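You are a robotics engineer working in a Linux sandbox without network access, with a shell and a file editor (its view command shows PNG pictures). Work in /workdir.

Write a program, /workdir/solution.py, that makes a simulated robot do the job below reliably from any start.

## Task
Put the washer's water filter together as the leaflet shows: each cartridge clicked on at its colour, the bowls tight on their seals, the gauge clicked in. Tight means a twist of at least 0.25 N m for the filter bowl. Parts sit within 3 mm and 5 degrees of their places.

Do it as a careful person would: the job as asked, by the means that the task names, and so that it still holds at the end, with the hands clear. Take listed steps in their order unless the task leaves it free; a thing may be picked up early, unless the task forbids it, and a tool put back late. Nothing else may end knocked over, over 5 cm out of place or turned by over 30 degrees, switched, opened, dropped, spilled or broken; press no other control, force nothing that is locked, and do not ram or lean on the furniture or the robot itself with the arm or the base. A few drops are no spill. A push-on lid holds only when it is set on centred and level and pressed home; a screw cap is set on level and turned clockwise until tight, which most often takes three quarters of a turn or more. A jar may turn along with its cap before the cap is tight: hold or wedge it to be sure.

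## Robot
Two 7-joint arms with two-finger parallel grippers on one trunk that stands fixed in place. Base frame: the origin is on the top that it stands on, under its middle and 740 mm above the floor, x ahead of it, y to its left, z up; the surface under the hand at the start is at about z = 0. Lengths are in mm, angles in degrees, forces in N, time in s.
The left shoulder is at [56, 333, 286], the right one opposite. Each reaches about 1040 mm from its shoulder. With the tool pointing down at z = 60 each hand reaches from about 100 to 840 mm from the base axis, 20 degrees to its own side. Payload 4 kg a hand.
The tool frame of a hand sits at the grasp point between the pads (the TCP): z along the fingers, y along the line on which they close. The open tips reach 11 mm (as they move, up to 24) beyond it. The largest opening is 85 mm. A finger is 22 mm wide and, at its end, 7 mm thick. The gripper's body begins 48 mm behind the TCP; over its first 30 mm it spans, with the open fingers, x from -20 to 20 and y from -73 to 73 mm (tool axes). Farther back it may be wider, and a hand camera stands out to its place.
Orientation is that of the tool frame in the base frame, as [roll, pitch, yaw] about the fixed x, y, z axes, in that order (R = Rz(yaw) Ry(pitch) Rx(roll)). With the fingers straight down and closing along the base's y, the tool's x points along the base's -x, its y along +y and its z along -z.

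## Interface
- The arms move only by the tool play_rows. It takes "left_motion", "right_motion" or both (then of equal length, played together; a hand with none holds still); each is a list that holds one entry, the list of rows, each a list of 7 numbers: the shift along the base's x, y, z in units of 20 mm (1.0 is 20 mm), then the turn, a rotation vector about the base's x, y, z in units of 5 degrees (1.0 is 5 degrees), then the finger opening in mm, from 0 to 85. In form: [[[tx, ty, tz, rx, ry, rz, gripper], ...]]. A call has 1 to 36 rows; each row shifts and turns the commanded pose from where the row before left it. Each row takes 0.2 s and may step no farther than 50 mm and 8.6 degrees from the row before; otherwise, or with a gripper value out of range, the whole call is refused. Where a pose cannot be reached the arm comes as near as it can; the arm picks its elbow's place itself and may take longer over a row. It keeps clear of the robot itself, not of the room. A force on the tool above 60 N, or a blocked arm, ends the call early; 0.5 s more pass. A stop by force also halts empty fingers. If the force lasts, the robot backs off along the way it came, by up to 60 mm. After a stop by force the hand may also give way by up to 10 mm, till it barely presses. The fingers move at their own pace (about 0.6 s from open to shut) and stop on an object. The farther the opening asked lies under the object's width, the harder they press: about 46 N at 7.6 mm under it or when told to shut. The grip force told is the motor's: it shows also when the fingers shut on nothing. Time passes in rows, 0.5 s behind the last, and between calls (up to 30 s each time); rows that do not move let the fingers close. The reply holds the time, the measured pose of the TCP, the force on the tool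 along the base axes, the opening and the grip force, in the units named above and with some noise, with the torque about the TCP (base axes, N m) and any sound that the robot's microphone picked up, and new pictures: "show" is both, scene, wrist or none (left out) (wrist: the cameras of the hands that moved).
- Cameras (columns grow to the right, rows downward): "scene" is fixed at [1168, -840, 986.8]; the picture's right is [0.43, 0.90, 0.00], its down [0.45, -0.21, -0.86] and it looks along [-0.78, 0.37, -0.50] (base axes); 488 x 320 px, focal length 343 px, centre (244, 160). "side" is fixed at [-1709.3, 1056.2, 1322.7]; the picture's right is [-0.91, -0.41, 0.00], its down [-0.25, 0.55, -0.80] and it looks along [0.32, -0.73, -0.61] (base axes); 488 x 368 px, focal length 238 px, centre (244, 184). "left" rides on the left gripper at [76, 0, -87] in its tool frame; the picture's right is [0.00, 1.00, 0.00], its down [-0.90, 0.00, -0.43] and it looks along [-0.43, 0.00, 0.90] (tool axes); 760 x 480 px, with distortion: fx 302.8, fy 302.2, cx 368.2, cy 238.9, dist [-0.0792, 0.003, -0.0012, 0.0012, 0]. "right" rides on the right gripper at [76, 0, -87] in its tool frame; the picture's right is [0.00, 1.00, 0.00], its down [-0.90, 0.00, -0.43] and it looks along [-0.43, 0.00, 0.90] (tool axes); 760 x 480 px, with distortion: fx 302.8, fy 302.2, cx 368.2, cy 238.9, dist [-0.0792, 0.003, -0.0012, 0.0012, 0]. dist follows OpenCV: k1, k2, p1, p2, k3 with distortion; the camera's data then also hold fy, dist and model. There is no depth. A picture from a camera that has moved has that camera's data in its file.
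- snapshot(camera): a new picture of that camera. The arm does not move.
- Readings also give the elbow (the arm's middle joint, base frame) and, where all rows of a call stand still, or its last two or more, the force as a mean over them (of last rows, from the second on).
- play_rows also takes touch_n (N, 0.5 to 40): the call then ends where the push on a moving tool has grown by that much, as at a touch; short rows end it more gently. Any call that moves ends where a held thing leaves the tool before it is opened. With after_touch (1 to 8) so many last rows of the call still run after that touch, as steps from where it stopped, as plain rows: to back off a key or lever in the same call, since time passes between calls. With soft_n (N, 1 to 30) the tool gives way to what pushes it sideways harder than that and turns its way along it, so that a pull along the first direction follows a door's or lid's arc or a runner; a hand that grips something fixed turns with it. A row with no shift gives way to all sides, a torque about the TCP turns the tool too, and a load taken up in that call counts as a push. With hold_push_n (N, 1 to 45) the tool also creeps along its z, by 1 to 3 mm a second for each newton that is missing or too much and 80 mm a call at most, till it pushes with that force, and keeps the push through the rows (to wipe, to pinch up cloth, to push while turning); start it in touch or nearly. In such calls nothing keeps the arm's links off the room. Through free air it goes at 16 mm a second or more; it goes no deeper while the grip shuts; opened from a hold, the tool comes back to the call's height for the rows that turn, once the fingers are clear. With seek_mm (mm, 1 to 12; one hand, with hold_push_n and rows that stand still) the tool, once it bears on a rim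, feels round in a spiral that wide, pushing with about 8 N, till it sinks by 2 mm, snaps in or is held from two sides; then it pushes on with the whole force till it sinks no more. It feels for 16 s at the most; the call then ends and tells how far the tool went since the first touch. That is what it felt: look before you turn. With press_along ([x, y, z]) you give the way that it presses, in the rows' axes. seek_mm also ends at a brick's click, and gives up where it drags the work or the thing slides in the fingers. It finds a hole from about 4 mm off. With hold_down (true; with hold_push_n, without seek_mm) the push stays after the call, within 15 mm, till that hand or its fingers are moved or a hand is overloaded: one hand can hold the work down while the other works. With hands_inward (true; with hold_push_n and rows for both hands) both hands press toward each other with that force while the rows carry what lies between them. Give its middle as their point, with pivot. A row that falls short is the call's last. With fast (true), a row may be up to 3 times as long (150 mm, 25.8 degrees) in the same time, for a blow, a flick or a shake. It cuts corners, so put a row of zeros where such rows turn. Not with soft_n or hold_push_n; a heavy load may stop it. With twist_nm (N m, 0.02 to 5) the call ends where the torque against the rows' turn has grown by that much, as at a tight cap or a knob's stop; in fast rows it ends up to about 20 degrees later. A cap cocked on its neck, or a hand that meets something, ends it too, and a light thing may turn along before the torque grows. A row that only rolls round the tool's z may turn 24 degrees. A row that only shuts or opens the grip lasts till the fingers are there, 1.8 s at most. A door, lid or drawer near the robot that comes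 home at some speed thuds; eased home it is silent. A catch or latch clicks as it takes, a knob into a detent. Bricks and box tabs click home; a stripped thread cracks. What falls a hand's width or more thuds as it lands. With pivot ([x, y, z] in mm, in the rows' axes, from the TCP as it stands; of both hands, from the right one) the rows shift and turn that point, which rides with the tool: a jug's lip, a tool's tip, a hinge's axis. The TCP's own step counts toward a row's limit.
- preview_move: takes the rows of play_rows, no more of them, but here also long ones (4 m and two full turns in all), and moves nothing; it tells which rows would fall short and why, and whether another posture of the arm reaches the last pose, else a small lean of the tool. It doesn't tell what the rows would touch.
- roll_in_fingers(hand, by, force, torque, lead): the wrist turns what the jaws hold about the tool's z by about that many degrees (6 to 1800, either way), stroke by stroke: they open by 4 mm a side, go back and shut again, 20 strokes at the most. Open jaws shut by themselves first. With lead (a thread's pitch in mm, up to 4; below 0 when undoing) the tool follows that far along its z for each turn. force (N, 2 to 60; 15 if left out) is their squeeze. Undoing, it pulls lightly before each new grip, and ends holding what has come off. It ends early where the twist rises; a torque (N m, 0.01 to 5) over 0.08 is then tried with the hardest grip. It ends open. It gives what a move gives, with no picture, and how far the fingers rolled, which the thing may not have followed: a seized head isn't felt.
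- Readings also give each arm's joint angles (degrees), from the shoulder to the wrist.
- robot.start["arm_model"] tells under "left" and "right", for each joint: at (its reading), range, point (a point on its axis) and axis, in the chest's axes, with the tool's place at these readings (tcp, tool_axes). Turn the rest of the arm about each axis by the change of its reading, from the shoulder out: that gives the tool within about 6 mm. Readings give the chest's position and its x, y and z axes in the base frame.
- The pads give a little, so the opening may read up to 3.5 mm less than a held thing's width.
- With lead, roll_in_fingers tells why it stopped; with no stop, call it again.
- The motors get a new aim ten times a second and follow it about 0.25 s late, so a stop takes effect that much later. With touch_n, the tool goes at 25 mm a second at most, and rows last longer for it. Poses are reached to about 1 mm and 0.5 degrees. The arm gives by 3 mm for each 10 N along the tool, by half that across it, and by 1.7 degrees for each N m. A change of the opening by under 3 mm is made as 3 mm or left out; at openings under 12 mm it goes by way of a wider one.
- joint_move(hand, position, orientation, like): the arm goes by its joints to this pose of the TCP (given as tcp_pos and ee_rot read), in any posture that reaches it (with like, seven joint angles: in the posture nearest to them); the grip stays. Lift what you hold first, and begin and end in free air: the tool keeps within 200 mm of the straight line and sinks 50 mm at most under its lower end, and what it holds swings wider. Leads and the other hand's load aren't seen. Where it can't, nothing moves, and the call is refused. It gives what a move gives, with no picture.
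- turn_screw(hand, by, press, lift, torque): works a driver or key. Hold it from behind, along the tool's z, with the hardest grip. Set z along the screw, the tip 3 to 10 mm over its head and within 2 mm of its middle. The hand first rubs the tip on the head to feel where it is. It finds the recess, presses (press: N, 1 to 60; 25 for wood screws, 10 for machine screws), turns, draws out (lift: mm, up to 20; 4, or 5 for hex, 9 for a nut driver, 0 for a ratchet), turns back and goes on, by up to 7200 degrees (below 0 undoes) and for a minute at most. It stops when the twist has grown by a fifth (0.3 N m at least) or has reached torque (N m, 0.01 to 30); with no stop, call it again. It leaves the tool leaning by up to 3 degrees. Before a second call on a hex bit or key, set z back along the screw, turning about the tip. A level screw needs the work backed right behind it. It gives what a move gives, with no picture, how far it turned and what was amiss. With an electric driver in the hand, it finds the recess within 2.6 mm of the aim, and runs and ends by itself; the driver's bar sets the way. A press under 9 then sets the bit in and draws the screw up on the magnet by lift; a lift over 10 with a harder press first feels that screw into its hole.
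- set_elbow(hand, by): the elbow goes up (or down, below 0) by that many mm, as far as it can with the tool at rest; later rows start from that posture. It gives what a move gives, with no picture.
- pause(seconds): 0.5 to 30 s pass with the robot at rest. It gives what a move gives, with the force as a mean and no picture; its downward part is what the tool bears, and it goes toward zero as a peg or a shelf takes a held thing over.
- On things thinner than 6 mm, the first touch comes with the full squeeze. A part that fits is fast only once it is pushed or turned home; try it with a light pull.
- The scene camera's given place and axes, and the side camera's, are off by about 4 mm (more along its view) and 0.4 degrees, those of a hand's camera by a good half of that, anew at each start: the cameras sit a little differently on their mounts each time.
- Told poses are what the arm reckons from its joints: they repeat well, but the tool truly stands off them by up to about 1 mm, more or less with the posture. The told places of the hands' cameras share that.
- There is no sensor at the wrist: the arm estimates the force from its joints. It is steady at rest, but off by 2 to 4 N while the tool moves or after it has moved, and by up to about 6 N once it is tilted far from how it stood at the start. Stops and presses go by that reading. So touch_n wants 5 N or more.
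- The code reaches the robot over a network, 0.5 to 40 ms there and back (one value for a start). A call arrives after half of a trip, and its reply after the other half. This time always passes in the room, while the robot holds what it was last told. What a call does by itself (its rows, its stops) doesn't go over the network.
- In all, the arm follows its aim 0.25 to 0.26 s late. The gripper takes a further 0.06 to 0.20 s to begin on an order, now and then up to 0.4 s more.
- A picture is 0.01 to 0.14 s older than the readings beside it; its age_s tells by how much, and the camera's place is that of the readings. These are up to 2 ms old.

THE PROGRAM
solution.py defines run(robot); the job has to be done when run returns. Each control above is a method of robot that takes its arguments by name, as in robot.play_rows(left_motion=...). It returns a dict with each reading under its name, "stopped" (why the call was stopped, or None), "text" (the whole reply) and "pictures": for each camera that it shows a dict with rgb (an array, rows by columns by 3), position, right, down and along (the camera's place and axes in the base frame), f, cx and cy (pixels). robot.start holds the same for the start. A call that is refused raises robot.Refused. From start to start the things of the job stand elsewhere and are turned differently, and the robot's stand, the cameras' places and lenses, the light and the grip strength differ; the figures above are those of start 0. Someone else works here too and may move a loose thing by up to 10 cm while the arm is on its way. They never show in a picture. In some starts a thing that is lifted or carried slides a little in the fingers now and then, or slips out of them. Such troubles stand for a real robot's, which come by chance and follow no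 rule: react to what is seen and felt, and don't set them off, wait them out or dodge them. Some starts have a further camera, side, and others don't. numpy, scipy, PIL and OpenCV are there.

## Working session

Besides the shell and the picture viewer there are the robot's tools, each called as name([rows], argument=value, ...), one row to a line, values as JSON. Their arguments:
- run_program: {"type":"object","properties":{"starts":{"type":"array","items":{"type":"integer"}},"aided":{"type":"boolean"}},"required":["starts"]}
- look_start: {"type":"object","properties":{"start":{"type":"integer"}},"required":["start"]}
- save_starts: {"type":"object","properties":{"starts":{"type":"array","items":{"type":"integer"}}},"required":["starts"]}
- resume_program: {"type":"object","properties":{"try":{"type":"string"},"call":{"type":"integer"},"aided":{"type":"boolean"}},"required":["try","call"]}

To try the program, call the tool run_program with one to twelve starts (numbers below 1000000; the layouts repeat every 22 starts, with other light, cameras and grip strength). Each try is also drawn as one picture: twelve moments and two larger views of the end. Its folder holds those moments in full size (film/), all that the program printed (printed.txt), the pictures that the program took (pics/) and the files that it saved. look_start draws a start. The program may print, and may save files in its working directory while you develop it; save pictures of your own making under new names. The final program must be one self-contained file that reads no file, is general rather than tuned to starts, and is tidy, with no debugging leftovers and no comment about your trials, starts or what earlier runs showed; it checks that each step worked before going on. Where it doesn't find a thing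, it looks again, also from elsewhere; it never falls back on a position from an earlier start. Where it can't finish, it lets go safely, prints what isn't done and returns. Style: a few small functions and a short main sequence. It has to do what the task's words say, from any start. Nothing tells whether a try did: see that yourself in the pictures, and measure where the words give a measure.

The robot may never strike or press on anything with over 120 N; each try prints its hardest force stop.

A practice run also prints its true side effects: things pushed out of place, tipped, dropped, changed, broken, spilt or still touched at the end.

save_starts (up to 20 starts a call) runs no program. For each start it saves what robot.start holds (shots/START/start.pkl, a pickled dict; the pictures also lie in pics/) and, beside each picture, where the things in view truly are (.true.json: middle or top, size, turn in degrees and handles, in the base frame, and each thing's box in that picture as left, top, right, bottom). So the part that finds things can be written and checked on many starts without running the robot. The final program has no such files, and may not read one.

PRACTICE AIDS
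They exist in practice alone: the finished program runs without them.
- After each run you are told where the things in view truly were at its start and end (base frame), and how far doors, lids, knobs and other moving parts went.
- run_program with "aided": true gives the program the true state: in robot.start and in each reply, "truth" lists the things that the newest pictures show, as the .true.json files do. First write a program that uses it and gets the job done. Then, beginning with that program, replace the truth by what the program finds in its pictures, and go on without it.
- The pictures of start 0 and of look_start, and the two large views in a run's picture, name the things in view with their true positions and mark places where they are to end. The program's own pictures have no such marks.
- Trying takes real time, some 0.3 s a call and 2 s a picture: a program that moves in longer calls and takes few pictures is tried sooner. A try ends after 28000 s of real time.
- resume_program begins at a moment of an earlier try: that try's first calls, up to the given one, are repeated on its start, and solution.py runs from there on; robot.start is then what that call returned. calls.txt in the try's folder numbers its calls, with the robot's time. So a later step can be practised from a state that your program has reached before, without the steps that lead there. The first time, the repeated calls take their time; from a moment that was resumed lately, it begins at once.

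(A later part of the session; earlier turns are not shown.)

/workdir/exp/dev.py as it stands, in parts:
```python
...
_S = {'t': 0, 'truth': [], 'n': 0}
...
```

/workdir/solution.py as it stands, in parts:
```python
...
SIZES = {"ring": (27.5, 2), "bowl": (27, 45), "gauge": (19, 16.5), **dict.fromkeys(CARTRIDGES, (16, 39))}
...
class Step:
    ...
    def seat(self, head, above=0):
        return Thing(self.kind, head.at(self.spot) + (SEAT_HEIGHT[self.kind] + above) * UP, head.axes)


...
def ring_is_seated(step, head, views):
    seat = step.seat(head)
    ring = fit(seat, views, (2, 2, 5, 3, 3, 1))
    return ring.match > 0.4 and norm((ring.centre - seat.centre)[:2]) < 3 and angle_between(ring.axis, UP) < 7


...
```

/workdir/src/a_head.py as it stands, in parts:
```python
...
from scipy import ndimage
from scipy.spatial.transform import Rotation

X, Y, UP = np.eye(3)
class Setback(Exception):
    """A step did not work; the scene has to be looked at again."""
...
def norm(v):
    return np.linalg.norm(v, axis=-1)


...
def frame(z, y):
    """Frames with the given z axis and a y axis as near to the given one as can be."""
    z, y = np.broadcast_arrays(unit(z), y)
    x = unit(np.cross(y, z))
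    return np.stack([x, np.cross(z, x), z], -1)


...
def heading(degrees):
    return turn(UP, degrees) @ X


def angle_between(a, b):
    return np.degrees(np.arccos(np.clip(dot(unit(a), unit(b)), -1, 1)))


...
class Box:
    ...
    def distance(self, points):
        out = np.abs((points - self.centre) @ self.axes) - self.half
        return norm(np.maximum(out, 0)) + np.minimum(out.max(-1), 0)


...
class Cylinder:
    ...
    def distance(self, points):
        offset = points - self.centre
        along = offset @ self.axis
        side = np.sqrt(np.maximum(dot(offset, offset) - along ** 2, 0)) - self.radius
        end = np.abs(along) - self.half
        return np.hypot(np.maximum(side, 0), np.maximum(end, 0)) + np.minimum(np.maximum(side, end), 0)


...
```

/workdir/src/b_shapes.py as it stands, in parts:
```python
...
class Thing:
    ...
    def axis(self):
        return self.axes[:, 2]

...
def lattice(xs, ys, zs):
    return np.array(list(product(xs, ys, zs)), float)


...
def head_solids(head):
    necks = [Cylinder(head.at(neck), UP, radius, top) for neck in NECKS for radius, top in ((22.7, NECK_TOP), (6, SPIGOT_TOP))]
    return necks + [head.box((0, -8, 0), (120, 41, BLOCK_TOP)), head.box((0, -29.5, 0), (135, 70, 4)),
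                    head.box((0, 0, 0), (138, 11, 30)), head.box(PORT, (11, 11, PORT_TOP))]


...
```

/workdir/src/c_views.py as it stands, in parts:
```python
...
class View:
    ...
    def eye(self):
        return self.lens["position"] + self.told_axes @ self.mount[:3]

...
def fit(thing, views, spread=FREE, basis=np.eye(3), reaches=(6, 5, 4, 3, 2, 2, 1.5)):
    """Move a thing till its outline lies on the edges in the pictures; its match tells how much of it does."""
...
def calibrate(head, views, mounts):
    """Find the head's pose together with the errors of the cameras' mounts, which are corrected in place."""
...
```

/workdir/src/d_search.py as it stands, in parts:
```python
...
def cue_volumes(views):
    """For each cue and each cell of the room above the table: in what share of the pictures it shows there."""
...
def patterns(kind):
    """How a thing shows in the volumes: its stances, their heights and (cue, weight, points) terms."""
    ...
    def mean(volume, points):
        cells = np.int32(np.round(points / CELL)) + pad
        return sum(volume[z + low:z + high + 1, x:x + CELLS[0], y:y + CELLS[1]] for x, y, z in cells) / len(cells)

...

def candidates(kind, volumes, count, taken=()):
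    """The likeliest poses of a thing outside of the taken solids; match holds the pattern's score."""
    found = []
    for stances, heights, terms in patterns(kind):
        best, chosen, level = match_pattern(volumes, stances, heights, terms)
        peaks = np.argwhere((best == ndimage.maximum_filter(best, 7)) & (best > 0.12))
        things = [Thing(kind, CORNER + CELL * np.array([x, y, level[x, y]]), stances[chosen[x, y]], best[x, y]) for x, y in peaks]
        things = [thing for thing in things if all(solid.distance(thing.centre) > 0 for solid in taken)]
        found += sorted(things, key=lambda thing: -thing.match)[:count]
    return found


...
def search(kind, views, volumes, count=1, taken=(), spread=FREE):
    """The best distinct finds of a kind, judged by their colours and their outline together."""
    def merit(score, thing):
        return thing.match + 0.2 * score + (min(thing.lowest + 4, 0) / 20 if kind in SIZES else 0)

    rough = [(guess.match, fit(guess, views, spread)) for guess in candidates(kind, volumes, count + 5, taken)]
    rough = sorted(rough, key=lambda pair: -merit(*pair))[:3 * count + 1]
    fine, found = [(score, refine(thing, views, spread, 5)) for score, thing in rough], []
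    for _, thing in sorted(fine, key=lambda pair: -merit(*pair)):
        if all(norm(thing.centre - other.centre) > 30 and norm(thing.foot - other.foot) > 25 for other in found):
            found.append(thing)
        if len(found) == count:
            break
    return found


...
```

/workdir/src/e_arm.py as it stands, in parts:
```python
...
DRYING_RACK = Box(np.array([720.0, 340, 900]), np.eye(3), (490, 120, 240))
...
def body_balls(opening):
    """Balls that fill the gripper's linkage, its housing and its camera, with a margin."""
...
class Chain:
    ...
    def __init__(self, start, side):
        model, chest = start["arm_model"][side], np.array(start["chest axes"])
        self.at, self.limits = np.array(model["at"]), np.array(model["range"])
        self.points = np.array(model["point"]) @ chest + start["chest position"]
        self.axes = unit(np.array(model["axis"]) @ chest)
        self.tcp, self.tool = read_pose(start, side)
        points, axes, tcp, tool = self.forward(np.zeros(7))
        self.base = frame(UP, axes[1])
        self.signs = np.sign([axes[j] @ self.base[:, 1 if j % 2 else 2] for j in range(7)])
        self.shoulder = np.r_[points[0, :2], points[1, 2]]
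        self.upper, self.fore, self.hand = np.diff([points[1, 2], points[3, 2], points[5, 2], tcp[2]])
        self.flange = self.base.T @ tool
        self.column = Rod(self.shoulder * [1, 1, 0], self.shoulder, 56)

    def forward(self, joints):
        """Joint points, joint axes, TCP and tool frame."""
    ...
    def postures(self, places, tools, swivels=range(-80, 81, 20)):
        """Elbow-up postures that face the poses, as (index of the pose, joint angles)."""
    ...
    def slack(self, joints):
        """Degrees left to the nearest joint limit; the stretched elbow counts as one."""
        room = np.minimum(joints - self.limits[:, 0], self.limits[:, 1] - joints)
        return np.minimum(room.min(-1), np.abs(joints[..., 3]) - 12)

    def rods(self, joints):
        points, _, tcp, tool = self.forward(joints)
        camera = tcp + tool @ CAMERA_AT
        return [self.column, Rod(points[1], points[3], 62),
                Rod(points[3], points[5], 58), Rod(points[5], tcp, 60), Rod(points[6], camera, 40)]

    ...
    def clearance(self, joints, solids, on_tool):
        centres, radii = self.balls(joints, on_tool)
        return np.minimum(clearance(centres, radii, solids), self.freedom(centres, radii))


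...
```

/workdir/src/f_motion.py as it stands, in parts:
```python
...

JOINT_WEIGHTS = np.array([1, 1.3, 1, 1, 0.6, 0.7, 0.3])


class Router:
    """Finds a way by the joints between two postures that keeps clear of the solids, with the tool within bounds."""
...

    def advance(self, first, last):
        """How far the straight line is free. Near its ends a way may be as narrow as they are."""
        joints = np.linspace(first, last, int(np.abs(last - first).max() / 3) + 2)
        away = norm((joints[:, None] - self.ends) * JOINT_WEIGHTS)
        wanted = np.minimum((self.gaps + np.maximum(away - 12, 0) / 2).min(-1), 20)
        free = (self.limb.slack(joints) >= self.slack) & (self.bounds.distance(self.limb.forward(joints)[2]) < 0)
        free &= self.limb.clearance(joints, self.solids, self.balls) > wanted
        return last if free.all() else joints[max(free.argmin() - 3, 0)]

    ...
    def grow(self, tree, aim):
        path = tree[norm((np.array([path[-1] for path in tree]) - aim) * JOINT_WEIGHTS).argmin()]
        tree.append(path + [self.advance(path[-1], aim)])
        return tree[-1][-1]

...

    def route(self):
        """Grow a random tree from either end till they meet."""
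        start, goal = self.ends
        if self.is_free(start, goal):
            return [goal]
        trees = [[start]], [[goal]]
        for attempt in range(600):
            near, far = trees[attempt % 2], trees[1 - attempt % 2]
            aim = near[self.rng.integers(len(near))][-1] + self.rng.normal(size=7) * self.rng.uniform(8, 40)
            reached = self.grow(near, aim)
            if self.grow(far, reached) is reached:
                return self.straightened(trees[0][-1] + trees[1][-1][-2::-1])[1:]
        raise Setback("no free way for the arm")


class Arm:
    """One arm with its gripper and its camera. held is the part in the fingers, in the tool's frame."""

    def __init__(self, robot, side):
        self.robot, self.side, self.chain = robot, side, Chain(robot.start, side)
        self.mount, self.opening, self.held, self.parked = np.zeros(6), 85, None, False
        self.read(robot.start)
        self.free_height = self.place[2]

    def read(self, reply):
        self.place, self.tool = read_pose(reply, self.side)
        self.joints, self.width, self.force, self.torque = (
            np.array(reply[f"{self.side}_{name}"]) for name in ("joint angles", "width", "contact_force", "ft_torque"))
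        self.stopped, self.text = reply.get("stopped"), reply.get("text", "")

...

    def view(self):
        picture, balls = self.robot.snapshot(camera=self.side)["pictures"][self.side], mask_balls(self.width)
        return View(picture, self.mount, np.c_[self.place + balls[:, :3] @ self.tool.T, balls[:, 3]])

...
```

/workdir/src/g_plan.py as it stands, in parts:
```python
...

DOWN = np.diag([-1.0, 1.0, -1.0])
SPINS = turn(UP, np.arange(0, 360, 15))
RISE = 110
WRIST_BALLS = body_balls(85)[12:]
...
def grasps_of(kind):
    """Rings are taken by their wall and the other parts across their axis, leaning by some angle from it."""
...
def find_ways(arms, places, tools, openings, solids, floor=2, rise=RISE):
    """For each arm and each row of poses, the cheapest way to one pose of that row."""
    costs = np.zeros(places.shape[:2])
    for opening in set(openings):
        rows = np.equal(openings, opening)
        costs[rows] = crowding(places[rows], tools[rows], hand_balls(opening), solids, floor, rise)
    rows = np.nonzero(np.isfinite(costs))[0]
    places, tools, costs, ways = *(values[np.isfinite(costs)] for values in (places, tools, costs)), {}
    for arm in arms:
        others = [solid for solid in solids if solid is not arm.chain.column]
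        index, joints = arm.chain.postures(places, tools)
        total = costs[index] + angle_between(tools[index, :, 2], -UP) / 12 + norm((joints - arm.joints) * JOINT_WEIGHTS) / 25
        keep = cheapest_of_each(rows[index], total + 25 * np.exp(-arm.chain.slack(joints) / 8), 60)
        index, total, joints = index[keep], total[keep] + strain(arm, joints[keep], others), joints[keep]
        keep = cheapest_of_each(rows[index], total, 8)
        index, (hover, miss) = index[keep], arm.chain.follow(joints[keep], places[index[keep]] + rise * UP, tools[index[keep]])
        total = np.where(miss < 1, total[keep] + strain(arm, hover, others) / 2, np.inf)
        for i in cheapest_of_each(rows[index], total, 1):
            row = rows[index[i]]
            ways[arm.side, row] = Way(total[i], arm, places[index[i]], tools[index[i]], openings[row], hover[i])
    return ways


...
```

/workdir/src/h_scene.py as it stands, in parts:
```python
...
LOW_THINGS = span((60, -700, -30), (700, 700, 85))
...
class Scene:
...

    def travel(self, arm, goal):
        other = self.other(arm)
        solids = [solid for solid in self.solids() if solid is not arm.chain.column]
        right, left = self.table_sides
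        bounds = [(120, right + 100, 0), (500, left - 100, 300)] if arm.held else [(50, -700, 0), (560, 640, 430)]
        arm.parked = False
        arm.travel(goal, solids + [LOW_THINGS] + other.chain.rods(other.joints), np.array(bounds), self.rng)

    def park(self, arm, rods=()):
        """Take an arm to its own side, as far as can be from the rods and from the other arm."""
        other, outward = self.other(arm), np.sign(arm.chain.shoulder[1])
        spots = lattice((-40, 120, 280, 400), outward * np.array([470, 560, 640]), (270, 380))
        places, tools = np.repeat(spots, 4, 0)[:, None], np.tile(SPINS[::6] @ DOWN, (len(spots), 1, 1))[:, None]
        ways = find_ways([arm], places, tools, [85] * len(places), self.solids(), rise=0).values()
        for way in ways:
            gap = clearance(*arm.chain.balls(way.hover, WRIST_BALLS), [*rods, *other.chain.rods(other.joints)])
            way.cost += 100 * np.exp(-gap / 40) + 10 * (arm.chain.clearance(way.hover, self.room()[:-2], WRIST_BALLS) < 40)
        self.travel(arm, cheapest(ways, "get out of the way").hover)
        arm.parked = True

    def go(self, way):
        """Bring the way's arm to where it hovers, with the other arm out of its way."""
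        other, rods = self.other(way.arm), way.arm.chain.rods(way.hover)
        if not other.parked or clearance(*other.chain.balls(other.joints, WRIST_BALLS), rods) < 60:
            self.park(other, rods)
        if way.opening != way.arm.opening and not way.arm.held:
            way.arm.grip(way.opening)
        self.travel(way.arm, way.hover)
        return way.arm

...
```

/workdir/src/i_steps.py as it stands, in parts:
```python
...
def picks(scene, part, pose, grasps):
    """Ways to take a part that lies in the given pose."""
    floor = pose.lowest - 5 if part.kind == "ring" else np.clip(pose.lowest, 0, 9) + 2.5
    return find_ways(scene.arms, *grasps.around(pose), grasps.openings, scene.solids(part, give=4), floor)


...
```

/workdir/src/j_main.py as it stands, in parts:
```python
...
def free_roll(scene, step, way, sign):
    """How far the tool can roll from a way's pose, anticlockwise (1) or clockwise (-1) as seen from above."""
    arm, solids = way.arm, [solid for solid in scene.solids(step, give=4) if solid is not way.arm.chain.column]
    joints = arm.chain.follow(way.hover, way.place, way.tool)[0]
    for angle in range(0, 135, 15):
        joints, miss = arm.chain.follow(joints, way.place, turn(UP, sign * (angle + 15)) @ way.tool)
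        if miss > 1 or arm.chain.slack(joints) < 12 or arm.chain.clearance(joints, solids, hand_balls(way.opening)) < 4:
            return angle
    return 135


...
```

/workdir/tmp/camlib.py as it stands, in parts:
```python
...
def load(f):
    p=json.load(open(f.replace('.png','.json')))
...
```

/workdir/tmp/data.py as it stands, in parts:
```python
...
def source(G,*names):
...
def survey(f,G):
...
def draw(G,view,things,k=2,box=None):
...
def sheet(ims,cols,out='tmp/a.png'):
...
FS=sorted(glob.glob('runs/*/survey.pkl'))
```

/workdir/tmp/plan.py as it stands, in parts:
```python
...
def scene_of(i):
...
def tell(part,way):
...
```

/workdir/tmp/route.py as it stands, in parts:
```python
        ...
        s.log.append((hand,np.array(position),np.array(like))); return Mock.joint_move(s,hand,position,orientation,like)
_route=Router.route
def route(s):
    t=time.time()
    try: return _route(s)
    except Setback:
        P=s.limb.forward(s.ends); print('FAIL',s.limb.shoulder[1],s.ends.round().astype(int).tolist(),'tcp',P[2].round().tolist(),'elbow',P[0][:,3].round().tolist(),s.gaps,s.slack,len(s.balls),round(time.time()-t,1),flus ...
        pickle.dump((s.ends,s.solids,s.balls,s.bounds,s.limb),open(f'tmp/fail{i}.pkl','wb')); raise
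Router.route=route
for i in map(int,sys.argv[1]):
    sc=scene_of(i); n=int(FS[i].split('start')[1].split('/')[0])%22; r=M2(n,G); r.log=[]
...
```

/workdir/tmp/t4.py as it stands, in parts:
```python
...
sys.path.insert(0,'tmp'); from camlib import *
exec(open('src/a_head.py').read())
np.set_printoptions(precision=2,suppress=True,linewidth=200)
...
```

```bash
cd /workdir
python3 - <<'E'
s=open('/workdir/tmp/route.py').read()
s=s.replace("Mock_=Mock\n","""_route=Router.route
def route(s):
    t=time.time()
    try: return _route(s)
    except Setback:
        P=s.limb.forward(s.ends); print('FAIL',s.limb.shoulder[1],s.ends.round().astype(int).tolist(),'tcp',P[2].round().tolist(),'elbow',P[0][:,3].round().tolist(),s.gaps,s.slack,len(s.balls),round(time.time()-t,1),flush=True)
        pickle.dump((s.ends,s.solids,s.balls,s.bounds,s.limb),open(f'tmp/fail{i}.pkl','wb')); raise
Router.route=route
""")
open('/workdir/tmp/route.py','w').write(s)
E
(timeout 560 python3 tmp/route.py 26 > tmp/t7a.txt 2>&1 &  timeout 560 python3 tmp/route.py 89 > tmp/t7b.txt 2>&1; wait); cat tmp/t7a.txt tmp/t7b.txt | grep FAIL | awk 'NR%4==1 || NR%4==0'
```

```text
FAIL 330.0 [[3, -14, 101, 110, 15, 68, 92], [2, 53, -52, 82, 21, 80, 126]] tcp [[-40.0, 640.0, 270.0], [400.0, 72.0, 139.0]] elbow [[-36.0, 348.0, 695.0], [393.0, 325.0, 543.0]] [42.  27.9] 5 51 4.0
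FAIL 330.0 [[3, -14, 101, 110, 15, 68, 92], [2, 53, -52, 82, 21, 80, 126]] tcp [[-40.0, 640.0, 270.0], [400.0, 72.0, 139.0]] elbow [[-36.0, 348.0, 695.0], [393.0, 325.0, 543.0]] [42.  27.9] 5 51 4.0
FAIL 330.0 [[54, 41, 112, 117, -38, 84, 69], [3, -14, 100, 110, 15, 68, 92]] tcp [[350.0, 400.0, 250.0], [-40.0, 640.0, 270.0]] elbow [[236.0, 110.0, 599.0], [-36.0, 348.0, 695.0]] [17.8 42. ] 5 51 3.5
FAIL 330.0 [[3, -14, 100, 110, 15, 68, 92], [41, 58, 76, 95, -39, 92, -132]] tcp [[-40.0, 640.0, 270.0], [422.0, 330.0, 139.0]] elbow [[-36.0, 348.0, 695.0], [340.0, 104.0, 505.0]] [42.  28.5] 5 51 4.7
FAIL 330.0 [[3, -14, 100, 110, 15, 68, 92], [41, 58, 76, 95, -39, 92, -132]] tcp [[-40.0, 640.0, 270.0], [422.0, 330.0, 139.0]] elbow [[-36.0, 348.0, 695.0], [340.0, 104.0, 505.0]] [42.  28.5] 5 51 5.1
FAIL 329.924 [[3, -14, 100, 110, 15, 68, 92], [16, 56, 48, 82, -19, 99, -147]] tcp [[-40.0, 640.0, 270.0], [395.0, 403.0, 143.0]] elbow [[-36.0, 348.0, 695.0], [402.0, 241.0, 514.0]] [43.6 33.6] 5 51 5.2
FAIL 329.924 [[3, -14, 100, 110, 15, 68, 92], [16, 56, 48, 82, -19, 99, -147]] tcp [[-40.0, 640.0, 270.0], [395.0, 403.0, 143.0]] elbow [[-36.0, 348.0, 695.0], [402.0, 241.0, 514.0]] [43.6 33.6] 5 51 5.6
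FAIL 330.1 [[14, -13, 78, 94, 13, 89, 63], [48, 56, 78, 101, -40, 93, -138]] tcp [[120.0, 640.0, 380.0], [388.0, 285.0, 146.0]] elbow [[-27.0, 362.0, 696.0], [303.0, 78.0, 519.0]] [60.5 35.5] 5 51 4.8
FAIL 330.1 [[14, -13, 78, 94, 13, 89, 63], [48, 56, 78, 101, -40, 93, -138]] tcp [[120.0, 640.0, 380.0], [388.0, 285.0, 146.0]] elbow [[-27.0, 362.0, 696.0], [303.0, 78.0, 519.0]] [60.5 35.5] 5 51 4.5
```

```bash
cd /workdir && python3 - <<'E'
def sub(p,a,b):
    s=open(p).read(); assert s.count(a)==1,(p,a,s.count(a)); open(p,'w').write(s.replace(a,b))
p='src/f_motion.py'
sub(p,'''    def route(self):
        """Grow a random tree from either end till they meet."""''','''    def stations(self):
        """Free postures within the bounds that point the tool down."""
        places = self.bounds.centre + self.rng.uniform(-1, 1, (150, 3)) * self.bounds.half
        joints = self.limb.postures(places, np.tile(np.diag([-1.0, 1, -1]), (150, 1, 1)))[1]
        joints[:, 6] = self.rng.uniform(*np.sort(self.ends[:, 6]), len(joints))
        return np.vstack([self.ends, joints[self.limb.clearance(joints, self.solids, self.balls) > 25]])

    def route(self):
        """Grow a random tree from either end till they meet."""''')
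sub(p,'''        trees = [[start]], [[goal]]
''','''        trees, stations = ([[start]], [[goal]]), self.stations()
''')
sub(p,'''            reached = self.grow(near, aim)
''','''            reached = self.grow(near, aim if attempt % 3 == 2 else self.rng.choice(stations))
''')
E
cat > tmp/r2.py <<'E'
import sys; sys.path.insert(0,'tmp')
from data import *
G=globals(); source(G)
for f in sorted(glob.glob('tmp/fail*.pkl')):
    ends,solids,balls,bounds,limb=pickle.load(open(f,'rb'))
    for seed in range(4):
        t=time.time(); R=Router(limb,ends,solids,balls,np.array([(50,-700,0),(560,640,430)]),np.random.default_rng(seed))
        try: r=R.route(); print(f,len(r),'len',round(norm(np.diff([ends[0]]+r,axis=0)*JOINT_WEIGHTS).sum()),'direct',round(norm((ends[0]-ends[1])*JOINT_WEIGHTS)),round(time.time()-t,1),limb.forward(np.array(r))[2].round().astype(int).tolist())
        except Setback: print(f,'fail',len(R.stations()))
E
timeout 300 python3 tmp/r2.py
```

```text
tmp/fail2.pkl 6 len 326 direct 178 2.4 [[-12, 520, 314], [204, 266, 262], [135, 106, 236], [259, -23, 239], [394, -62, 174], [400, 72, 139]]
tmp/fail2.pkl 5 len 321 direct 178 1.9 [[-27, 460, 296], [193, 244, 228], [172, -103, 203], [441, -110, 249], [400, 72, 139]]
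tmp/fail2.pkl 4 len 334 direct 178 1.9 [[157, 650, 348], [340, 606, 353], [485, 381, 251], [400, 72, 139]]
tmp/fail2.pkl 4 len 328 direct 178 1.4 [[-9, 526, 372], [144, 553, 272], [336, 393, 162], [400, 72, 139]]
tmp/fail6.pkl 7 len 482 direct 130 2.2 [[5, 510, 312], [184, 448, 284], [314, 514, 314], [422, 341, 208], [404, 184, 158], [396, 234, 156], [422, 330, 139]]
tmp/fail6.pkl 6 len 329 direct 130 3.6 [[-25, 562, 291], [-7, 465, 322], [191, 219, 196], [238, -114, 248], [402, 147, 154], [422, 330, 139]]
tmp/fail6.pkl 6 len 477 direct 130 3.5 [[85, 651, 369], [250, 619, 349], [467, 526, 236], [416, 185, 175], [391, 185, 184], [422, 330, 139]]
tmp/fail6.pkl 6 len 451 direct 130 2.8 [[-17, 524, 374], [183, 451, 269], [216, 240, 267], [185, 111, 256], [235, 100, 191], [422, 330, 139]]
tmp/fail8.pkl 3 len 309 direct 135 1.5 [[80, 608, 346], [288, 551, 242], [395, 403, 143]]
tmp/fail8.pkl 6 len 354 direct 135 2.5 [[24, 527, 293], [175, 531, 260], [240, 237, 204], [173, -52, 207], [384, 150, 177], [395, 403, 143]]
tmp/fail8.pkl 5 len 401 direct 135 2.6 [[58, 534, 259], [162, 307, 195], [59, 108, 285], [211, 69, 229], [395, 403, 143]]
tmp/fail8.pkl 6 len 481 direct 135 3.2 [[47, 586, 331], [143, 553, 290], [251, 528, 219], [371, 257, 156], [215, 57, 238], [395, 403, 143]]
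tmp/fail9.pkl 7 len 459 direct 118 5.0 [[133, 648, 389], [237, 666, 367], [480, 463, 251], [485, 238, 233], [385, 111, 143], [364, 147, 167], [388, 285, 146]]
tmp/fail9.pkl fail 163
tmp/fail9.pkl 5 len 258 direct 118 1.0 [[235, 481, 333], [231, 298, 310], [116, 168, 229], [232, 102, 202], [388, 285, 146]]
tmp/fail9.pkl fail 237
```

```bash
cd /workdir && cp src/f_motion.py tmp/f_motion_rrt.py && python3 - <<'E'
p='src/f_motion.py'; s=open(p).read()
a=s.index('    def advance(self'); b=s.index('class Arm:')
s=s[:a]+'''    def allowed(self, joints):
        """Which postures are free. Near its ends a way may be as narrow as they are."""
        away = norm((joints[:, None] - self.ends) * JOINT_WEIGHTS)
        wanted = np.minimum((self.gaps + np.maximum(away - 12, 0) / 2).min(-1), 20)
        free = (self.limb.slack(joints) >= self.slack) & (self.bounds.distance(self.limb.forward(joints)[2]) < 0)
        return free & (self.limb.clearance(joints, self.solids, self.balls) > wanted)

    def is_free(self, first, last):
        return self.allowed(np.linspace(first, last, int(np.abs(last - first).max() / 3) + 2)).all()

    def stations(self):
        """The two ends, followed by free postures between them and by free ones that point the tool down."""
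        places = self.bounds.centre + self.rng.uniform(-1, 1, (300, 3)) * self.bounds.half
        upright = self.limb.postures(places, np.tile(DOWN, (300, 1, 1)))[1]
        upright[:, 6] = self.ends[:, 6].mean()
        shares = np.clip(self.rng.uniform(-0.4, 1.4, (500, 1)), 0, 1)
        scatter = self.rng.normal(size=(500, 7)) * self.rng.uniform(3, 25, (500, 1))
        joints = np.vstack([upright, self.ends[0] + shares * (self.ends[1] - self.ends[0]) + scatter])
        return np.vstack([self.ends, joints[self.allowed(joints)]])

    def shortest(self, stations):
        """The shortest chain of stations; only the links that come into question are checked."""
        lengths, checked = cdist(stations * JOINT_WEIGHTS, stations * JOINT_WEIGHTS) ** 1.5, set()
        near = lengths.argsort(1).argsort(1) < 16
        lengths *= near | near.T
        while True:
            onward, path = dijkstra(lengths, indices=1, return_predecessors=True)[1], [0]
            if onward[0] < 0:
                raise Setback("no free way for the arm")
            while path[-1] != 1:
                path.append(onward[path[-1]])
            links = set(zip(path, path[1:]))
            blocked = [(i, j) for i, j in links - checked if not self.is_free(stations[i], stations[j])]
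            if not blocked:
                return list(stations[path])
            checked |= links
            for i, j in blocked:
                lengths[i, j] = lengths[j, i] = 0

    def route(self):
        if self.is_free(*self.ends):
            return [self.ends[1]]
        rest = self.shortest(self.stations())
        route = [rest.pop(0)]
        while rest:
            skip = next((i for i in range(len(rest) - 1, 0, -1) if self.is_free(route[-1], rest[i])), 0)
            route, rest = route + [rest[skip]], rest[skip + 1:]
        return route[1:]


'''+s[b:]
s=s.replace('JOINT_WEIGHTS = np.array([1, 1.3, 1, 1, 0.6, 0.7, 0.3])\n','JOINT_WEIGHTS = np.array([1, 1.3, 1, 1, 0.6, 0.7, 0.3])\nDOWN = np.diag([-1.0, 1.0, -1.0])\n')
open(p,'w').write(s)
p='src/g_plan.py'; s=open(p).read(); s=s.replace('DOWN = np.diag([-1.0, 1.0, -1.0])\n',''); open(p,'w').write(s)
p='src/a_head.py'; s=open(p).read(); s=s.replace('from scipy.spatial.transform','from scipy.sparse.csgraph import dijkstra\nfrom scipy.spatial.distance import cdist\nfrom scipy.spatial.transform'); open(p,'w').write(s)
E
timeout 400 python3 tmp/r2.py
```

```text
tmp/fail2.pkl 7 len 337 direct 178 0.8 [[-21, 553, 245], [-2, 490, 217], [207, 365, 218], [146, 179, 291], [319, -129, 264], [492, -80, 179], [400, 72, 139]]
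tmp/fail2.pkl 4 len 294 direct 178 0.3 [[105, 607, 414], [372, 623, 331], [382, 376, 208], [400, 72, 139]]
tmp/fail2.pkl 8 len 340 direct 178 0.7 [[-9, 576, 250], [-40, 494, 256], [37, 460, 192], [228, 209, 234], [208, 58, 301], [273, -159, 235], [291, -114, 195], [400, 72, 139]]
tmp/fail2.pkl 8 len 323 direct 178 0.5 [[3, 508, 237], [35, 471, 182], [210, 342, 240], [238, 140, 241], [-8, -153, 226], [167, -157, 176], [337, -96, 163], [400, 72, 139]]
tmp/fail6.pkl 8 len 407 direct 130 0.9 [[10, 641, 359], [251, 465, 428], [201, 381, 239], [207, 365, 218], [146, 179, 291], [151, -124, 233], [375, 379, 162], [422, 330, 139]]
tmp/fail6.pkl 6 len 401 direct 130 0.7 [[33, 652, 395], [169, 391, 260], [198, 125, 214], [238, -114, 248], [469, 328, 168], [422, 330, 139]]
tmp/fail6.pkl 8 len 405 direct 130 1.0 [[15, 657, 354], [93, 582, 379], [160, 462, 300], [226, 437, 207], [228, 209, 234], [218, -28, 178], [474, 185, 167], [422, 330, 139]]
tmp/fail6.pkl 4 len 420 direct 130 0.5 [[-29, 501, 379], [206, 344, 238], [82, 2, 218], [422, 330, 139]]
tmp/fail8.pkl 7 len 321 direct 135 0.7 [[29, 589, 259], [150, 509, 277], [206, 365, 218], [146, 179, 291], [319, -129, 264], [397, 297, 155], [395, 403, 143]]
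tmp/fail8.pkl 5 len 292 direct 135 0.5 [[62, 490, 251], [214, 500, 168], [287, 227, 134], [486, 311, 250], [395, 403, 143]]
tmp/fail8.pkl 5 len 319 direct 135 0.6 [[-13, 510, 242], [236, 436, 210], [230, 200, 237], [220, -36, 174], [395, 403, 143]]
tmp/fail8.pkl 7 len 327 direct 135 0.5 [[-1, 547, 296], [210, 342, 240], [238, 141, 241], [164, 4, 357], [331, -67, 212], [316, 185, 164], [395, 403, 143]]
tmp/fail9.pkl 6 len 390 direct 118 0.9 [[242, 313, 383], [154, 493, 245], [193, 307, 244], [86, -43, 184], [337, 320, 217], [388, 285, 146]]
tmp/fail9.pkl 6 len 657 direct 118 1.2 [[91, 499, 372], [213, 585, 420], [526, 410, 209], [301, -102, 257], [419, 63, 178], [388, 285, 146]]
tmp/fail9.pkl 6 len 627 direct 118 1.3 [[139, 577, 361], [514, 583, 240], [471, 196, 185], [351, -202, 221], [354, 252, 190], [388, 285, 146]]
tmp/fail9.pkl 5 len 325 direct 118 0.5 [[113, 540, 373], [166, 446, 285], [258, 219, 130], [179, 1, 218], [388, 285, 146]]
```

```bash
cd /workdir && python3 - <<'E'
p='src/h_scene.py'; s=open(p).read()
a=s.index('    def travel(self'); b=s.index('    def go(self')
s=s[:a]+'''    def travel(self, arm, goal):
        """A held part is carried low and over the table."""
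        other, (right, left) = self.other(arm), self.table_sides
        bounds = [(120, right + 100, 0), (500, left - 100, 300)] if arm.held else [(50, -700, 0), (560, 640, 430)]
        arm.parked = False
        arm.travel(goal, arm.foreign(self.solids()) + [LOW_THINGS] + other.chain.rods(other.joints), np.array(bounds), self.rng)

    def park(self, arm, rods=()):
        """Take an arm to its own side, away from the rods and the other arm, with its elbow low if the rack is there."""
        other, outward = self.other(arm), np.sign(arm.chain.shoulder[1])
        spots = lattice((-40, 120, 280, 400, 480), outward * np.array([400, 480, 560, 630]), (220, 290, 380))
        joints = arm.chain.postures(np.repeat(spots, 4, 0), np.tile(SPINS[::6] @ DOWN, (len(spots), 1, 1)))[1]
        room = arm.chain.clearance(joints, arm.foreign(self.solids()), body_balls(85))
        gap = clearance(*arm.chain.balls(joints, WRIST_BALLS), [*rods, *other.chain.rods(other.joints)])
        ducked = arm.chain.forward(joints)[0][:, 3, 2] < DRYING_RACK.centre[2] - DRYING_RACK.half[2] - 85
        costs = 100 * np.exp(-gap / 40) + 200 * np.exp(-room / 12) + 25 * np.exp(-arm.chain.slack(joints) / 8)
        costs += norm((joints - arm.joints) * JOINT_WEIGHTS) / 25 - 12 * ducked * (outward > 0)
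        self.travel(arm, joints[costs.argmin()])
        arm.parked = True

'''+s[b:]
open(p,'w').write(s)
def sub(p,a,b):
    s=open(p).read(); assert s.count(a)==1,(p,a,s.count(a)); open(p,'w').write(s.replace(a,b))
sub('src/f_motion.py','''    def view(self):''','''    def foreign(self, solids):
        return [solid for solid in solids if solid is not self.chain.column]

    def view(self):''')
sub('src/g_plan.py','''others = [solid for solid in solids if solid is not arm.chain.column]''','others = arm.foreign(solids)')
sub('src/j_main.py','''[solid for solid in scene.solids(step, give=4) if solid is not way.arm.chain.column]''','way.arm.foreign(scene.solids(step, give=4))')
E
(timeout 570 python3 tmp/route.py 01234 > tmp/t7a.txt 2>&1 &  timeout 570 python3 tmp/route.py 56789 > tmp/t7b.txt 2>&1; wait); cat tmp/t7a.txt tmp/t7b.txt | grep -v "^vote" | sed -E 's/ d[0-9]+ o[0-9]+//g'
```

```text
start3 31s hops 92 [ 193. -617.  140.] [512. 556. 340.] carry [ 193. -206.  167.] [381. 181. 231.] 
     survey12/25 | sedi r th0- c4 m5 [2,2,1] | resi r th55+ c9 m9 [2,1,1] | carb l th80+ c18 m15 [2,3,3] | bowl r th15+ c4 m5 [1,2,1] | bowl l th15- c7 m7 [8,2,1] | bowl r th80+ c8 m15 [3,2,2] | gaug l th15+ c7 m8 [7,1,1]
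start1 29s hops 117 [ 116. -614.  136.] [545. 622. 385.] carry [ 116. -371.  152.] [389.  88. 286.] 
     survey12/25 | resi r th0- c2 m4 [1,1,1] | carb r th45+ c7 m8 [2,3,5] | sedi r th55+ c14 m17 [7,2,5] | bowl r th45+ c10 m11 [5,3,6] | bowl l th65+ c7 m15 [2,4,1] | bowl r th80+ c10 m17 [6,3,2] | gaug l th15+ c8 m9 [8,2,1]
start2 44s hops 121 [ 165. -618.  129.] [521. 556. 308.] carry [ 165. -311.  162.] [382. 127. 272.] 
     survey12/23 | resi r th65+ c8 m11 [2,3,1] | carb[442, 250, 16] l th90- c6 sl26 ASIDE | carb l th65+ c7 m9 [2,1,3] | sedi[454, 203, 17] r th90+ c7 sl35 ASIDE | sedi l th65+ c6 m10 [4,2,4] | bowl r th45+ c21 m11 [3,4,1] | bowl l th65+ c9 m18 [8,4,2] | bowl[208, -393, 35] r th130+ c9 sl24 ASIDE | bowl l th65+ c11 m32 [3,2,4] | gaug l th15+ c6 m9 [6,2,1]
start5 24s hops 70 [ 195. -483.  125.] [500. 556. 382.] carry [ 195. -246.  173.] [394. 161. 257.] 
     survey12/21 | sedi r th0- c3 m7 [2,2,1] | resi r th45+ c9 m7 [2,2,1] | carb l th45+ c9 m10 [3,2,3] | bowl l th45+ c10 m9 [6,3,1] | bowl l th45+ c7 m9 [2,3,1] | SETBACK no arm can take the bowl [[144.0, -323.0, 26.0], [261.0, -257.0, 24.0]]
start9 26s hops 105 [  75. -617.  136.] [551. 552. 382.] carry [ 138. -382.  167.] [392.  70. 242.] 
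     survey12/26 | resi r th55+ c9 m7 [4,1,1] | sedi l th80+ c6 m13 [4,2,2] | carb l th55+ c11 m15 [3,2,2] | bowl r th45+ c9 m10 [4,3,5] | bowl l th45+ c13 m10 [4,4,1] | bowl r th45+ c11 m9 [5,1,1] | gaug l th15+ c7 m17 [6,2,1]
start10 32s hops 108 [ 122. -617.  128.] [534. 556. 303.] carry [ 130. -199.  157.] [346. 176. 290.] 
     survey12/22 | carb r th15- c4 m5 [2,2,1] | resi l th65+ c10 m11 [4,1,3] | sedi[435, 232, 16] r th90+ c19 sl38 ASIDE | sedi l th45+ c12 m11 [5,3,5] | bowl l th15- c7 m7 [8,2,1] | bowl r th30+ c13 m9 [5,2,1] | bowl r th80+ c8 m18 [2,3,2] | gaug l th15+ c6 m7 [7,2,1]
start22 28s hops 96 [  99. -617.  139.] [529. 639. 380.] carry [ 136. -312.  158.] [374. 106. 251.] 
     survey12/24 | resi r th15- c4 m5 [1,1,1] | sedi r th55+ c8 m7 [2,3,1] | carb l th65+ c7 m10 [4,2,2] | bowl l th65+ c6 m13 [1,5,4] | bowl r th55+ c9 m11 [2,2,1] | bowl r th30+ c17 m9 [4,2,6] | gaug l th0- c3 m13 [4,2,1]
start26 29s hops 92 [ -34. -568.  128.] [552. 622. 390.] carry [ 174. -167.  177.] [405. 200. 262.] 
     survey12/23 | resi l th55+ c8 m8 [3,1,3] | carb r th55+ c13 m13 [3,2,2] | sedi[469, 193, 16] r th90- c5 sl41 ASIDE | sedi l th45+ c13 m9 [8,2,7] | bowl r th30+ c12 m8 [3,2,1] | bowl l th55+ c17 m15 [7,4,2] | SETBACK the bowl was not found [[234.0, -228.0, 24.0]]
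start30 28s hops 112 [ 133. -626.  131.] [540. 639. 303.] carry [ 173. -150.  149.] [434. 243. 270.] 
     survey12/22 | carb l th65+ c7 m10 [3,2,4] | sedi l th45+ c13 m11 [4,3,4] | resi r th65+ c21 m10 [1,3,3] | bowl r th30+ c9 m7 [2,2,1] | bowl l th45+ c10 m10 [6,3,3] | bowl l th80+ c8 m19 [6,3,5] | gaug l th65- c35 m29 [7,3,6]
start6 25s hops 110 [ 108. -618.  141.] [545. 556. 303.] carry [ 160. -344.  158.] [431. 151. 294.] 
     survey12/24 | resi r th65+ c6 m9 [1,3,2] | carb l th65+ c6 m10 [3,2,2] | sedi r th80- c23 m14 [6,3,5] | bowl l th45+ c9 m9 [1,1,1] | bowl r th45+ c12 m14 [5,3,6] | bowl l th80+ c9 m16 [3,6,4] | gaug l th15+ c6 m7 [7,1,1]
```

```bash
cd /workdir && cat > tmp/s5.py <<'E'
import sys; sys.path.insert(0,'tmp')
from data import *; from mock import Mock
G=globals(); source(G)
ims=[]
for i,c,idx in ((3,(144,-323,26),(7,9,10)),(7,None,(6,7,10))):
    V,M,T=survey(FS[i],G); d=pickle.load(open(f'tmp/scene{i}.pkl','rb'))
    print([(p.kind,p.centre,p.axis,round(p.match,2)) for p in d['loose'] if p.kind=='bowl'],d['cloth'],[(t['centre'],t['tilt']) for t in T if 'bowl' in t['name']])
    c=np.array(c or [t['centre'] for t in T if 'bowl' in t['name'] and min(norm(t['centre']-p.centre) for p in d['loose'])>10][0],float)
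    for k in idx: ims.append(draw(G,V[k],[Thing('bowl',c,np.eye(3))][:1] if 0 else [Thing('ring',c,np.eye(3))],2,450))
sheet(ims,3)
E
timeout 200 python3 tmp/s5.py
```

```text
[('bowl', array([ 364.1, -275. ,   35. ]), array([-0.8,  0.6,  0. ]), np.float64(0.87)), ('bowl', array([ 341.2, -375.7,   34.6]), array([-0.3,  1. ,  0. ]), np.float64(0.84)), ('bowl', array([ 143.8, -322.9,   26.4]), array([-0.,  1.,  0.]), np.float64(0.76))] [Cylinder(centre=array([ 520., -400.,    0.]), axis=array([0., 0., 1.]), radius=np.float64(82.365041127896), half=90)] [([365.0, -276.0, 35.0], 90), ([341.0, -377.0, 35.0], 90), ([144.0, -324.0, 27.0], 90), ([276.0, -295.0, 11.0], 0)]
[('bowl', array([ 203.5, -359.6,   35.1]), array([ 0.5, -0.9, -0. ]), np.float64(0.87)), ('bowl', array([ 375.1, -237.1,   35. ]), array([-0.8, -0.6, -0. ]), np.float64(0.85))] [Cylinder(centre=array([ 552., -412.,    0.]), axis=array([0., 0., 1.]), radius=np.float64(104.0), half=90)] [([376.0, -236.0, 35.0], 90), ([416.0, -342.0, 27.0], 90), ([203.0, -359.0, 35.0], 90), ([285.0, -315.0, 11.0], 0)]
```

View /workdir/tmp/a.png

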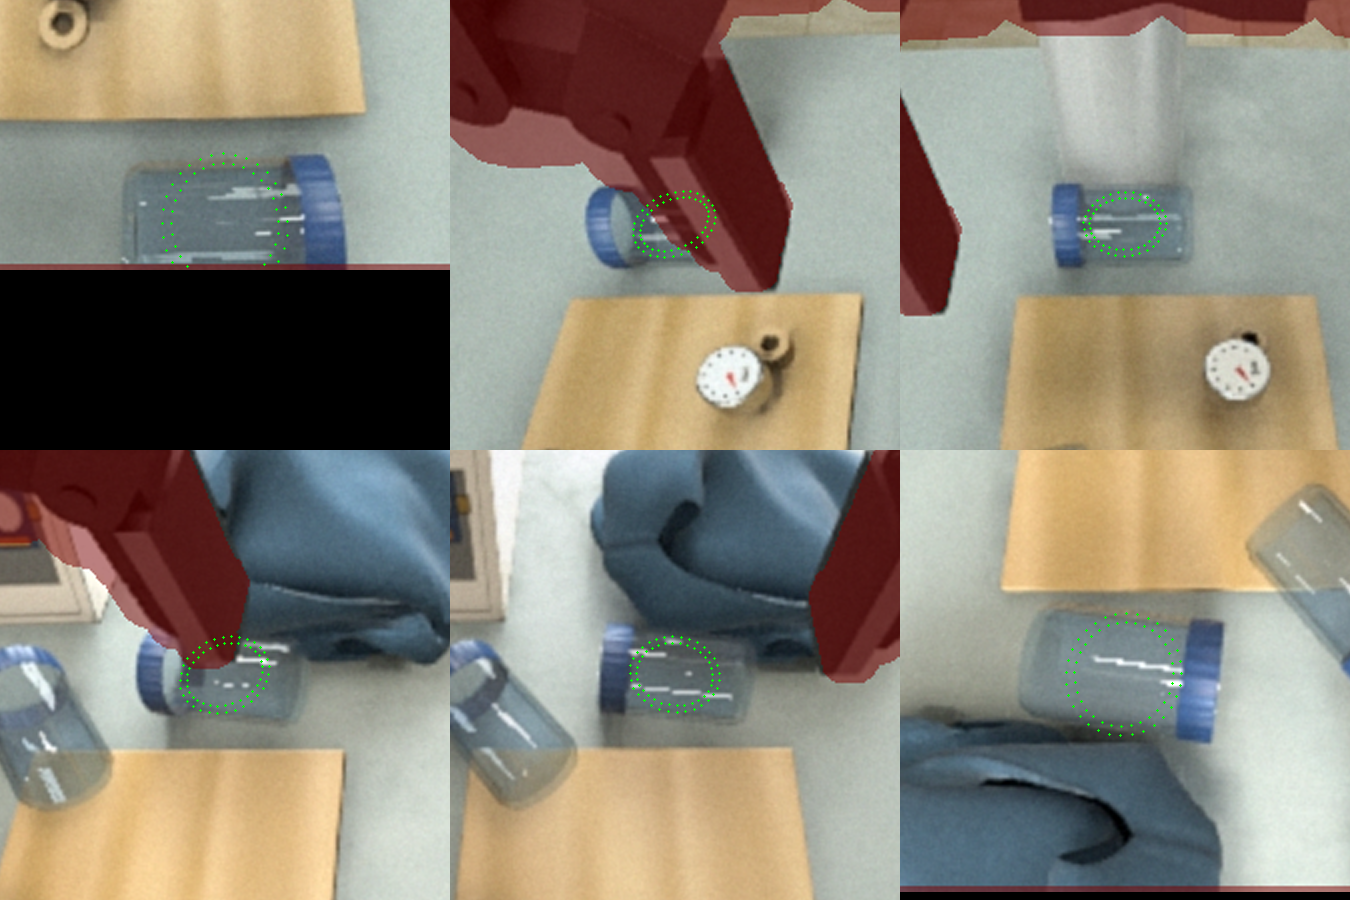

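```bash
cd /workdir && cat > tmp/s5.py <<'E'
import sys; sys.path.insert(0,'tmp')
from data import *; from mock import Mock
G=globals(); source(G)
exec(open('tmp/plan.py').read().split("F=pickle")[1].split('\n',1)[1].split("if __name__")[0])
sc=scene_of(3); part=[p for p in sc.loose if p.kind=='bowl'][2]; sc.loose=[part]+[p for p in sc.loose if p.kind=='gauge']
g=grasps_of('bowl')
for r in (56,50,46,40):
    for a in sc.arms: a.chain.column.radius=r
    W=picks(sc,part,part,g); print(r,len(W),[tell(part,w)+' tilt%.0f'%angle_between(w.tool[:,2],-UP) for w in sorted(W.values(),key=lambda w:w.cost)[:4]])
V,M,T=survey(FS[7],G); d=pickle.load(open('tmp/scene7.pkl','rb')); h=calibrate(d['head'],V,M); vol=cue_volumes(V)
sc=scene_of(7); taken=sc.room()+sc.standing+sc.cloth+head_solids(sc.head)
C=candidates('bowl',vol,8,taken); c=np.array([416,-342,27.])
print([(x.centre.tolist(),round(float(x.match),2),round(float(fit(x,V).match),2),x.axis.round(1).tolist()) for x in C if norm(x.centre-c)<40],len(C))
print([(x.centre,round(x.match,2)) for x in search('bowl',V,vol,3,taken)])
t=fit(Thing('bowl',c,frame(heading(-97),UP)),V); print(t.centre,t.axis,t.match)
E
timeout 400 python3 tmp/s5.py
```

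```text
56 0 []
50 20 ['l th80- d18 o61 c23 sl36 tilt31', 'l th80+ d18 o61 c24 sl45 tilt31', 'l th80- d18 o68 c31 sl36 tilt31', 'l th80+ d18 o68 c31 sl45 tilt31']
46 52 ['l th80- d18 o61 c14 sl36 tilt31', 'l th80+ d18 o61 c15 sl45 tilt31', 'l th80- d18 o68 c18 sl36 tilt31', 'l th80+ d18 o68 c18 sl45 tilt31']
40 94 ['l th80- d18 o61 c9 sl36 tilt31', 'l th80+ d18 o61 c10 sl45 tilt31', 'l th80- d18 o68 c11 sl36 tilt31', 'l th80+ d18 o68 c11 sl45 tilt31']
[] 24
[(array([ 203.5, -359.6,   35.1]), np.float64(0.87)), (array([ 375.1, -237.1,   35. ]), np.float64(0.84)), (array([ 533.4, -304.4,   42.4]), np.float64(0.34))]
[ 416.2 -343.3   26.6] [-0.1 -1.  -0. ] 0.5575697785292323
```

```bash
cd /workdir && sed -i 's/self.column = Rod(self.shoulder \* \[1, 1, 0\], self.shoulder, 56)/self.column = Rod(self.shoulder * [1, 1, 0], self.shoulder, 48)/' src/e_arm.py && grep -n "self.column" src/e_arm.py && cat > tmp/s5.py <<'E'
import sys; sys.path.insert(0,'tmp')
from data import *; from mock import Mock
G=globals(); source(G)
exec(open('tmp/plan.py').read().split("F=pickle")[1].split('\n',1)[1].split("if __name__")[0])
V,M,T=survey(FS[7],G); d=pickle.load(open('tmp/scene7.pkl','rb')); h=calibrate(d['head'],V,M); vol=cue_volumes(V)
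sc=scene_of(7); taken=sc.room()+sc.standing+sc.cloth+head_solids(sc.head)
t=time.time();C=candidates('bowl',vol,30,taken); c=np.array([416,-342,27.]); print(time.time()-t)
t=time.time()
print([(i,x.centre.astype(int).tolist(),round(float(x.match),2),round(float(fit(x,V).match),2),x.axis.round(1).tolist()) for i,x in enumerate(C) if norm(x.centre-c)<50],len(C),time.time()-t)
print([(x.centre.astype(int).tolist(),round(float(x.match),2)) for x in C[60:72]])
ims=[np.uint8(255*vol[k][:,:,z])[::-1,::-1] for k,z in(('blue',6),('tint',6),('blue',12))]
cv2.imwrite('tmp/a.png',cv2.resize(np.hstack([i[:, 170:330] for i in ims]),None,fx=3,fy=3))
E
timeout 400 python3 tmp/s5.py
```

```text
70:        self.column = Rod(self.shoulder * [1, 1, 0], self.shoulder, 48)
119:        return [self.column, Rod(points[1], points[3], 62),
133:        own = (self.column.distance(centres) - radii)[..., 6:].min(-1)
0.787114143371582
[(20, [400, -320, 44], 0.27, 0.27, [0.0, 0.0, 1.0]), (38, [408, -344, 32], 0.56, 0.59, [-0.3, -1.0, 0.0]), (45, [428, -348, 40], 0.54, 0.29, [-1.0, 0.0, 0.0]), (77, [452, -328, 56], 0.75, 0.28, [-1.0, 0.0, 0.0]), (79, [396, -340, 24], 0.75, 0.4, [-0.1, -1.0, 0.0]), (81, [428, -332, 52], 0.74, 0.26, [-0.9, 0.4, 0.0])] 90 0.47551798820495605
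[([372, -236, 36], 1.32), ([204, -360, 36], 1.32), ([528, -304, 44], 1.0), ([176, -292, 36], 0.96), ([484, -156, 68], 0.9), ([468, -332, 56], 0.86), ([392, 312, 24], 0.86), ([484, -124, 68], 0.84), ([544, -176, 24], 0.83), ([504, -312, 40], 0.82), ([484, -92, 68], 0.81), ([500, -180, 76], 0.81)]
```

View /workdir/tmp/a.png

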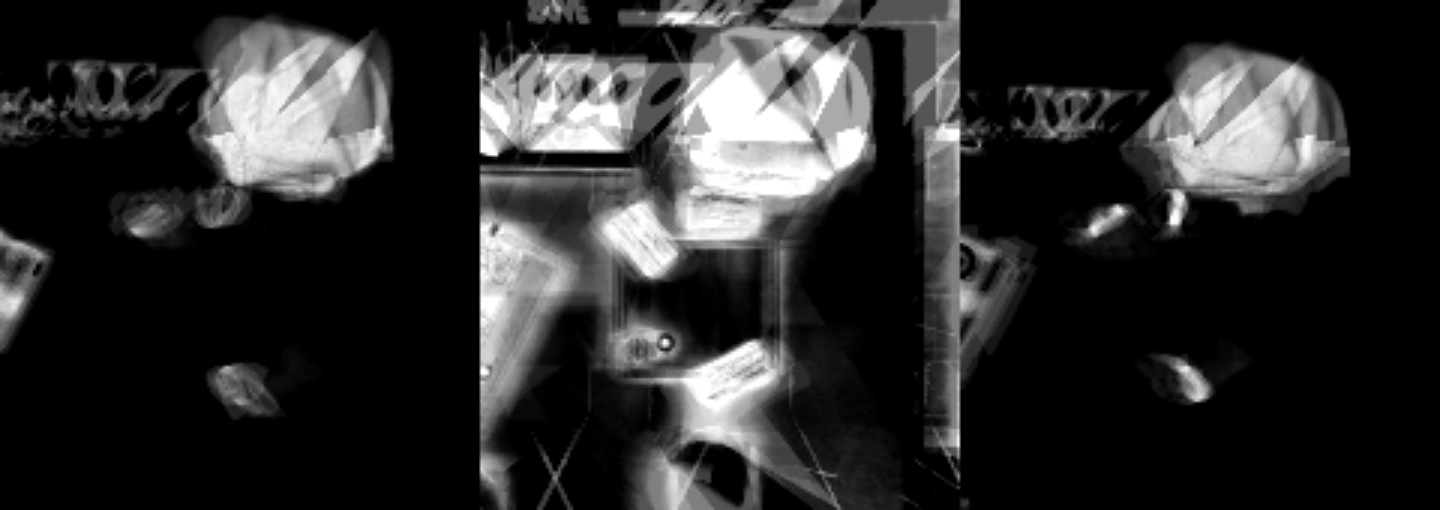

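```bash
cd /workdir && python3 - <<'E'
def sub(p,a,b):
    s=open(p).read(); assert s.count(a)==1,(p,a,s.count(a)); open(p,'w').write(s.replace(a,b))
p='src/d_search.py'
sub(p,'def candidates(kind, volumes, count, taken=()):','def candidates(kind, volumes, taken):')
sub(p,'''    found = []
    for stances, heights, terms in patterns(kind):''','''    found, count = [], 3 + (45 if kind in SIZES else 3) // len(patterns(kind))
    for stances, heights, terms in patterns(kind):''')
sub(p,'candidates(kind, volumes, count + 5, taken)','candidates(kind, volumes, taken)')
E
cat > exp/ringoff.py <<'E'
_OFF = [np.array([2.5, 0, 0]), np.array([0, 4., 0]), np.array([-6., 0, 0])]
_lu = lined_up
def lined_up(scene, arm, step):
    place, tool = _lu(scene, arm, step)
    return place + _OFF[scene.phases[0].index(step)], tool
def check_ring(scene, arm, step):
    v = arm.view(); print('RING', ring_is_seated(step, scene.head, [v]), step.seat(scene.head).centre, [(u['centre'], u['tilt'], u['size']) for u in _S['truth'] if u['name'] == 'seal ring' and norm(np.subtract(u['centre'], step.seat(scene.head).centre)) < 40])
    if step is scene.phases[0][2]:
        scene.phases = scene.phases[:1]
        for s in scene.phases[0]: s.done = False
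        scene.survey(); print([s.placed for s in scene.phases[0]])
        for s in scene.phases[0]: s.done = True
E
cat dev.sh; cat src/*.py exp/dev.py exp/ringoff.py > solution.py; python3 -m pyflakes solution.py 2>/dev/null | head; python3 -c "import ast;ast.parse(open('/workdir/solution.py').read())"
```

```text
#!/bin/sh
cat src/*.py exp/dev.py > solution.py && python3 -c "import solution"
```

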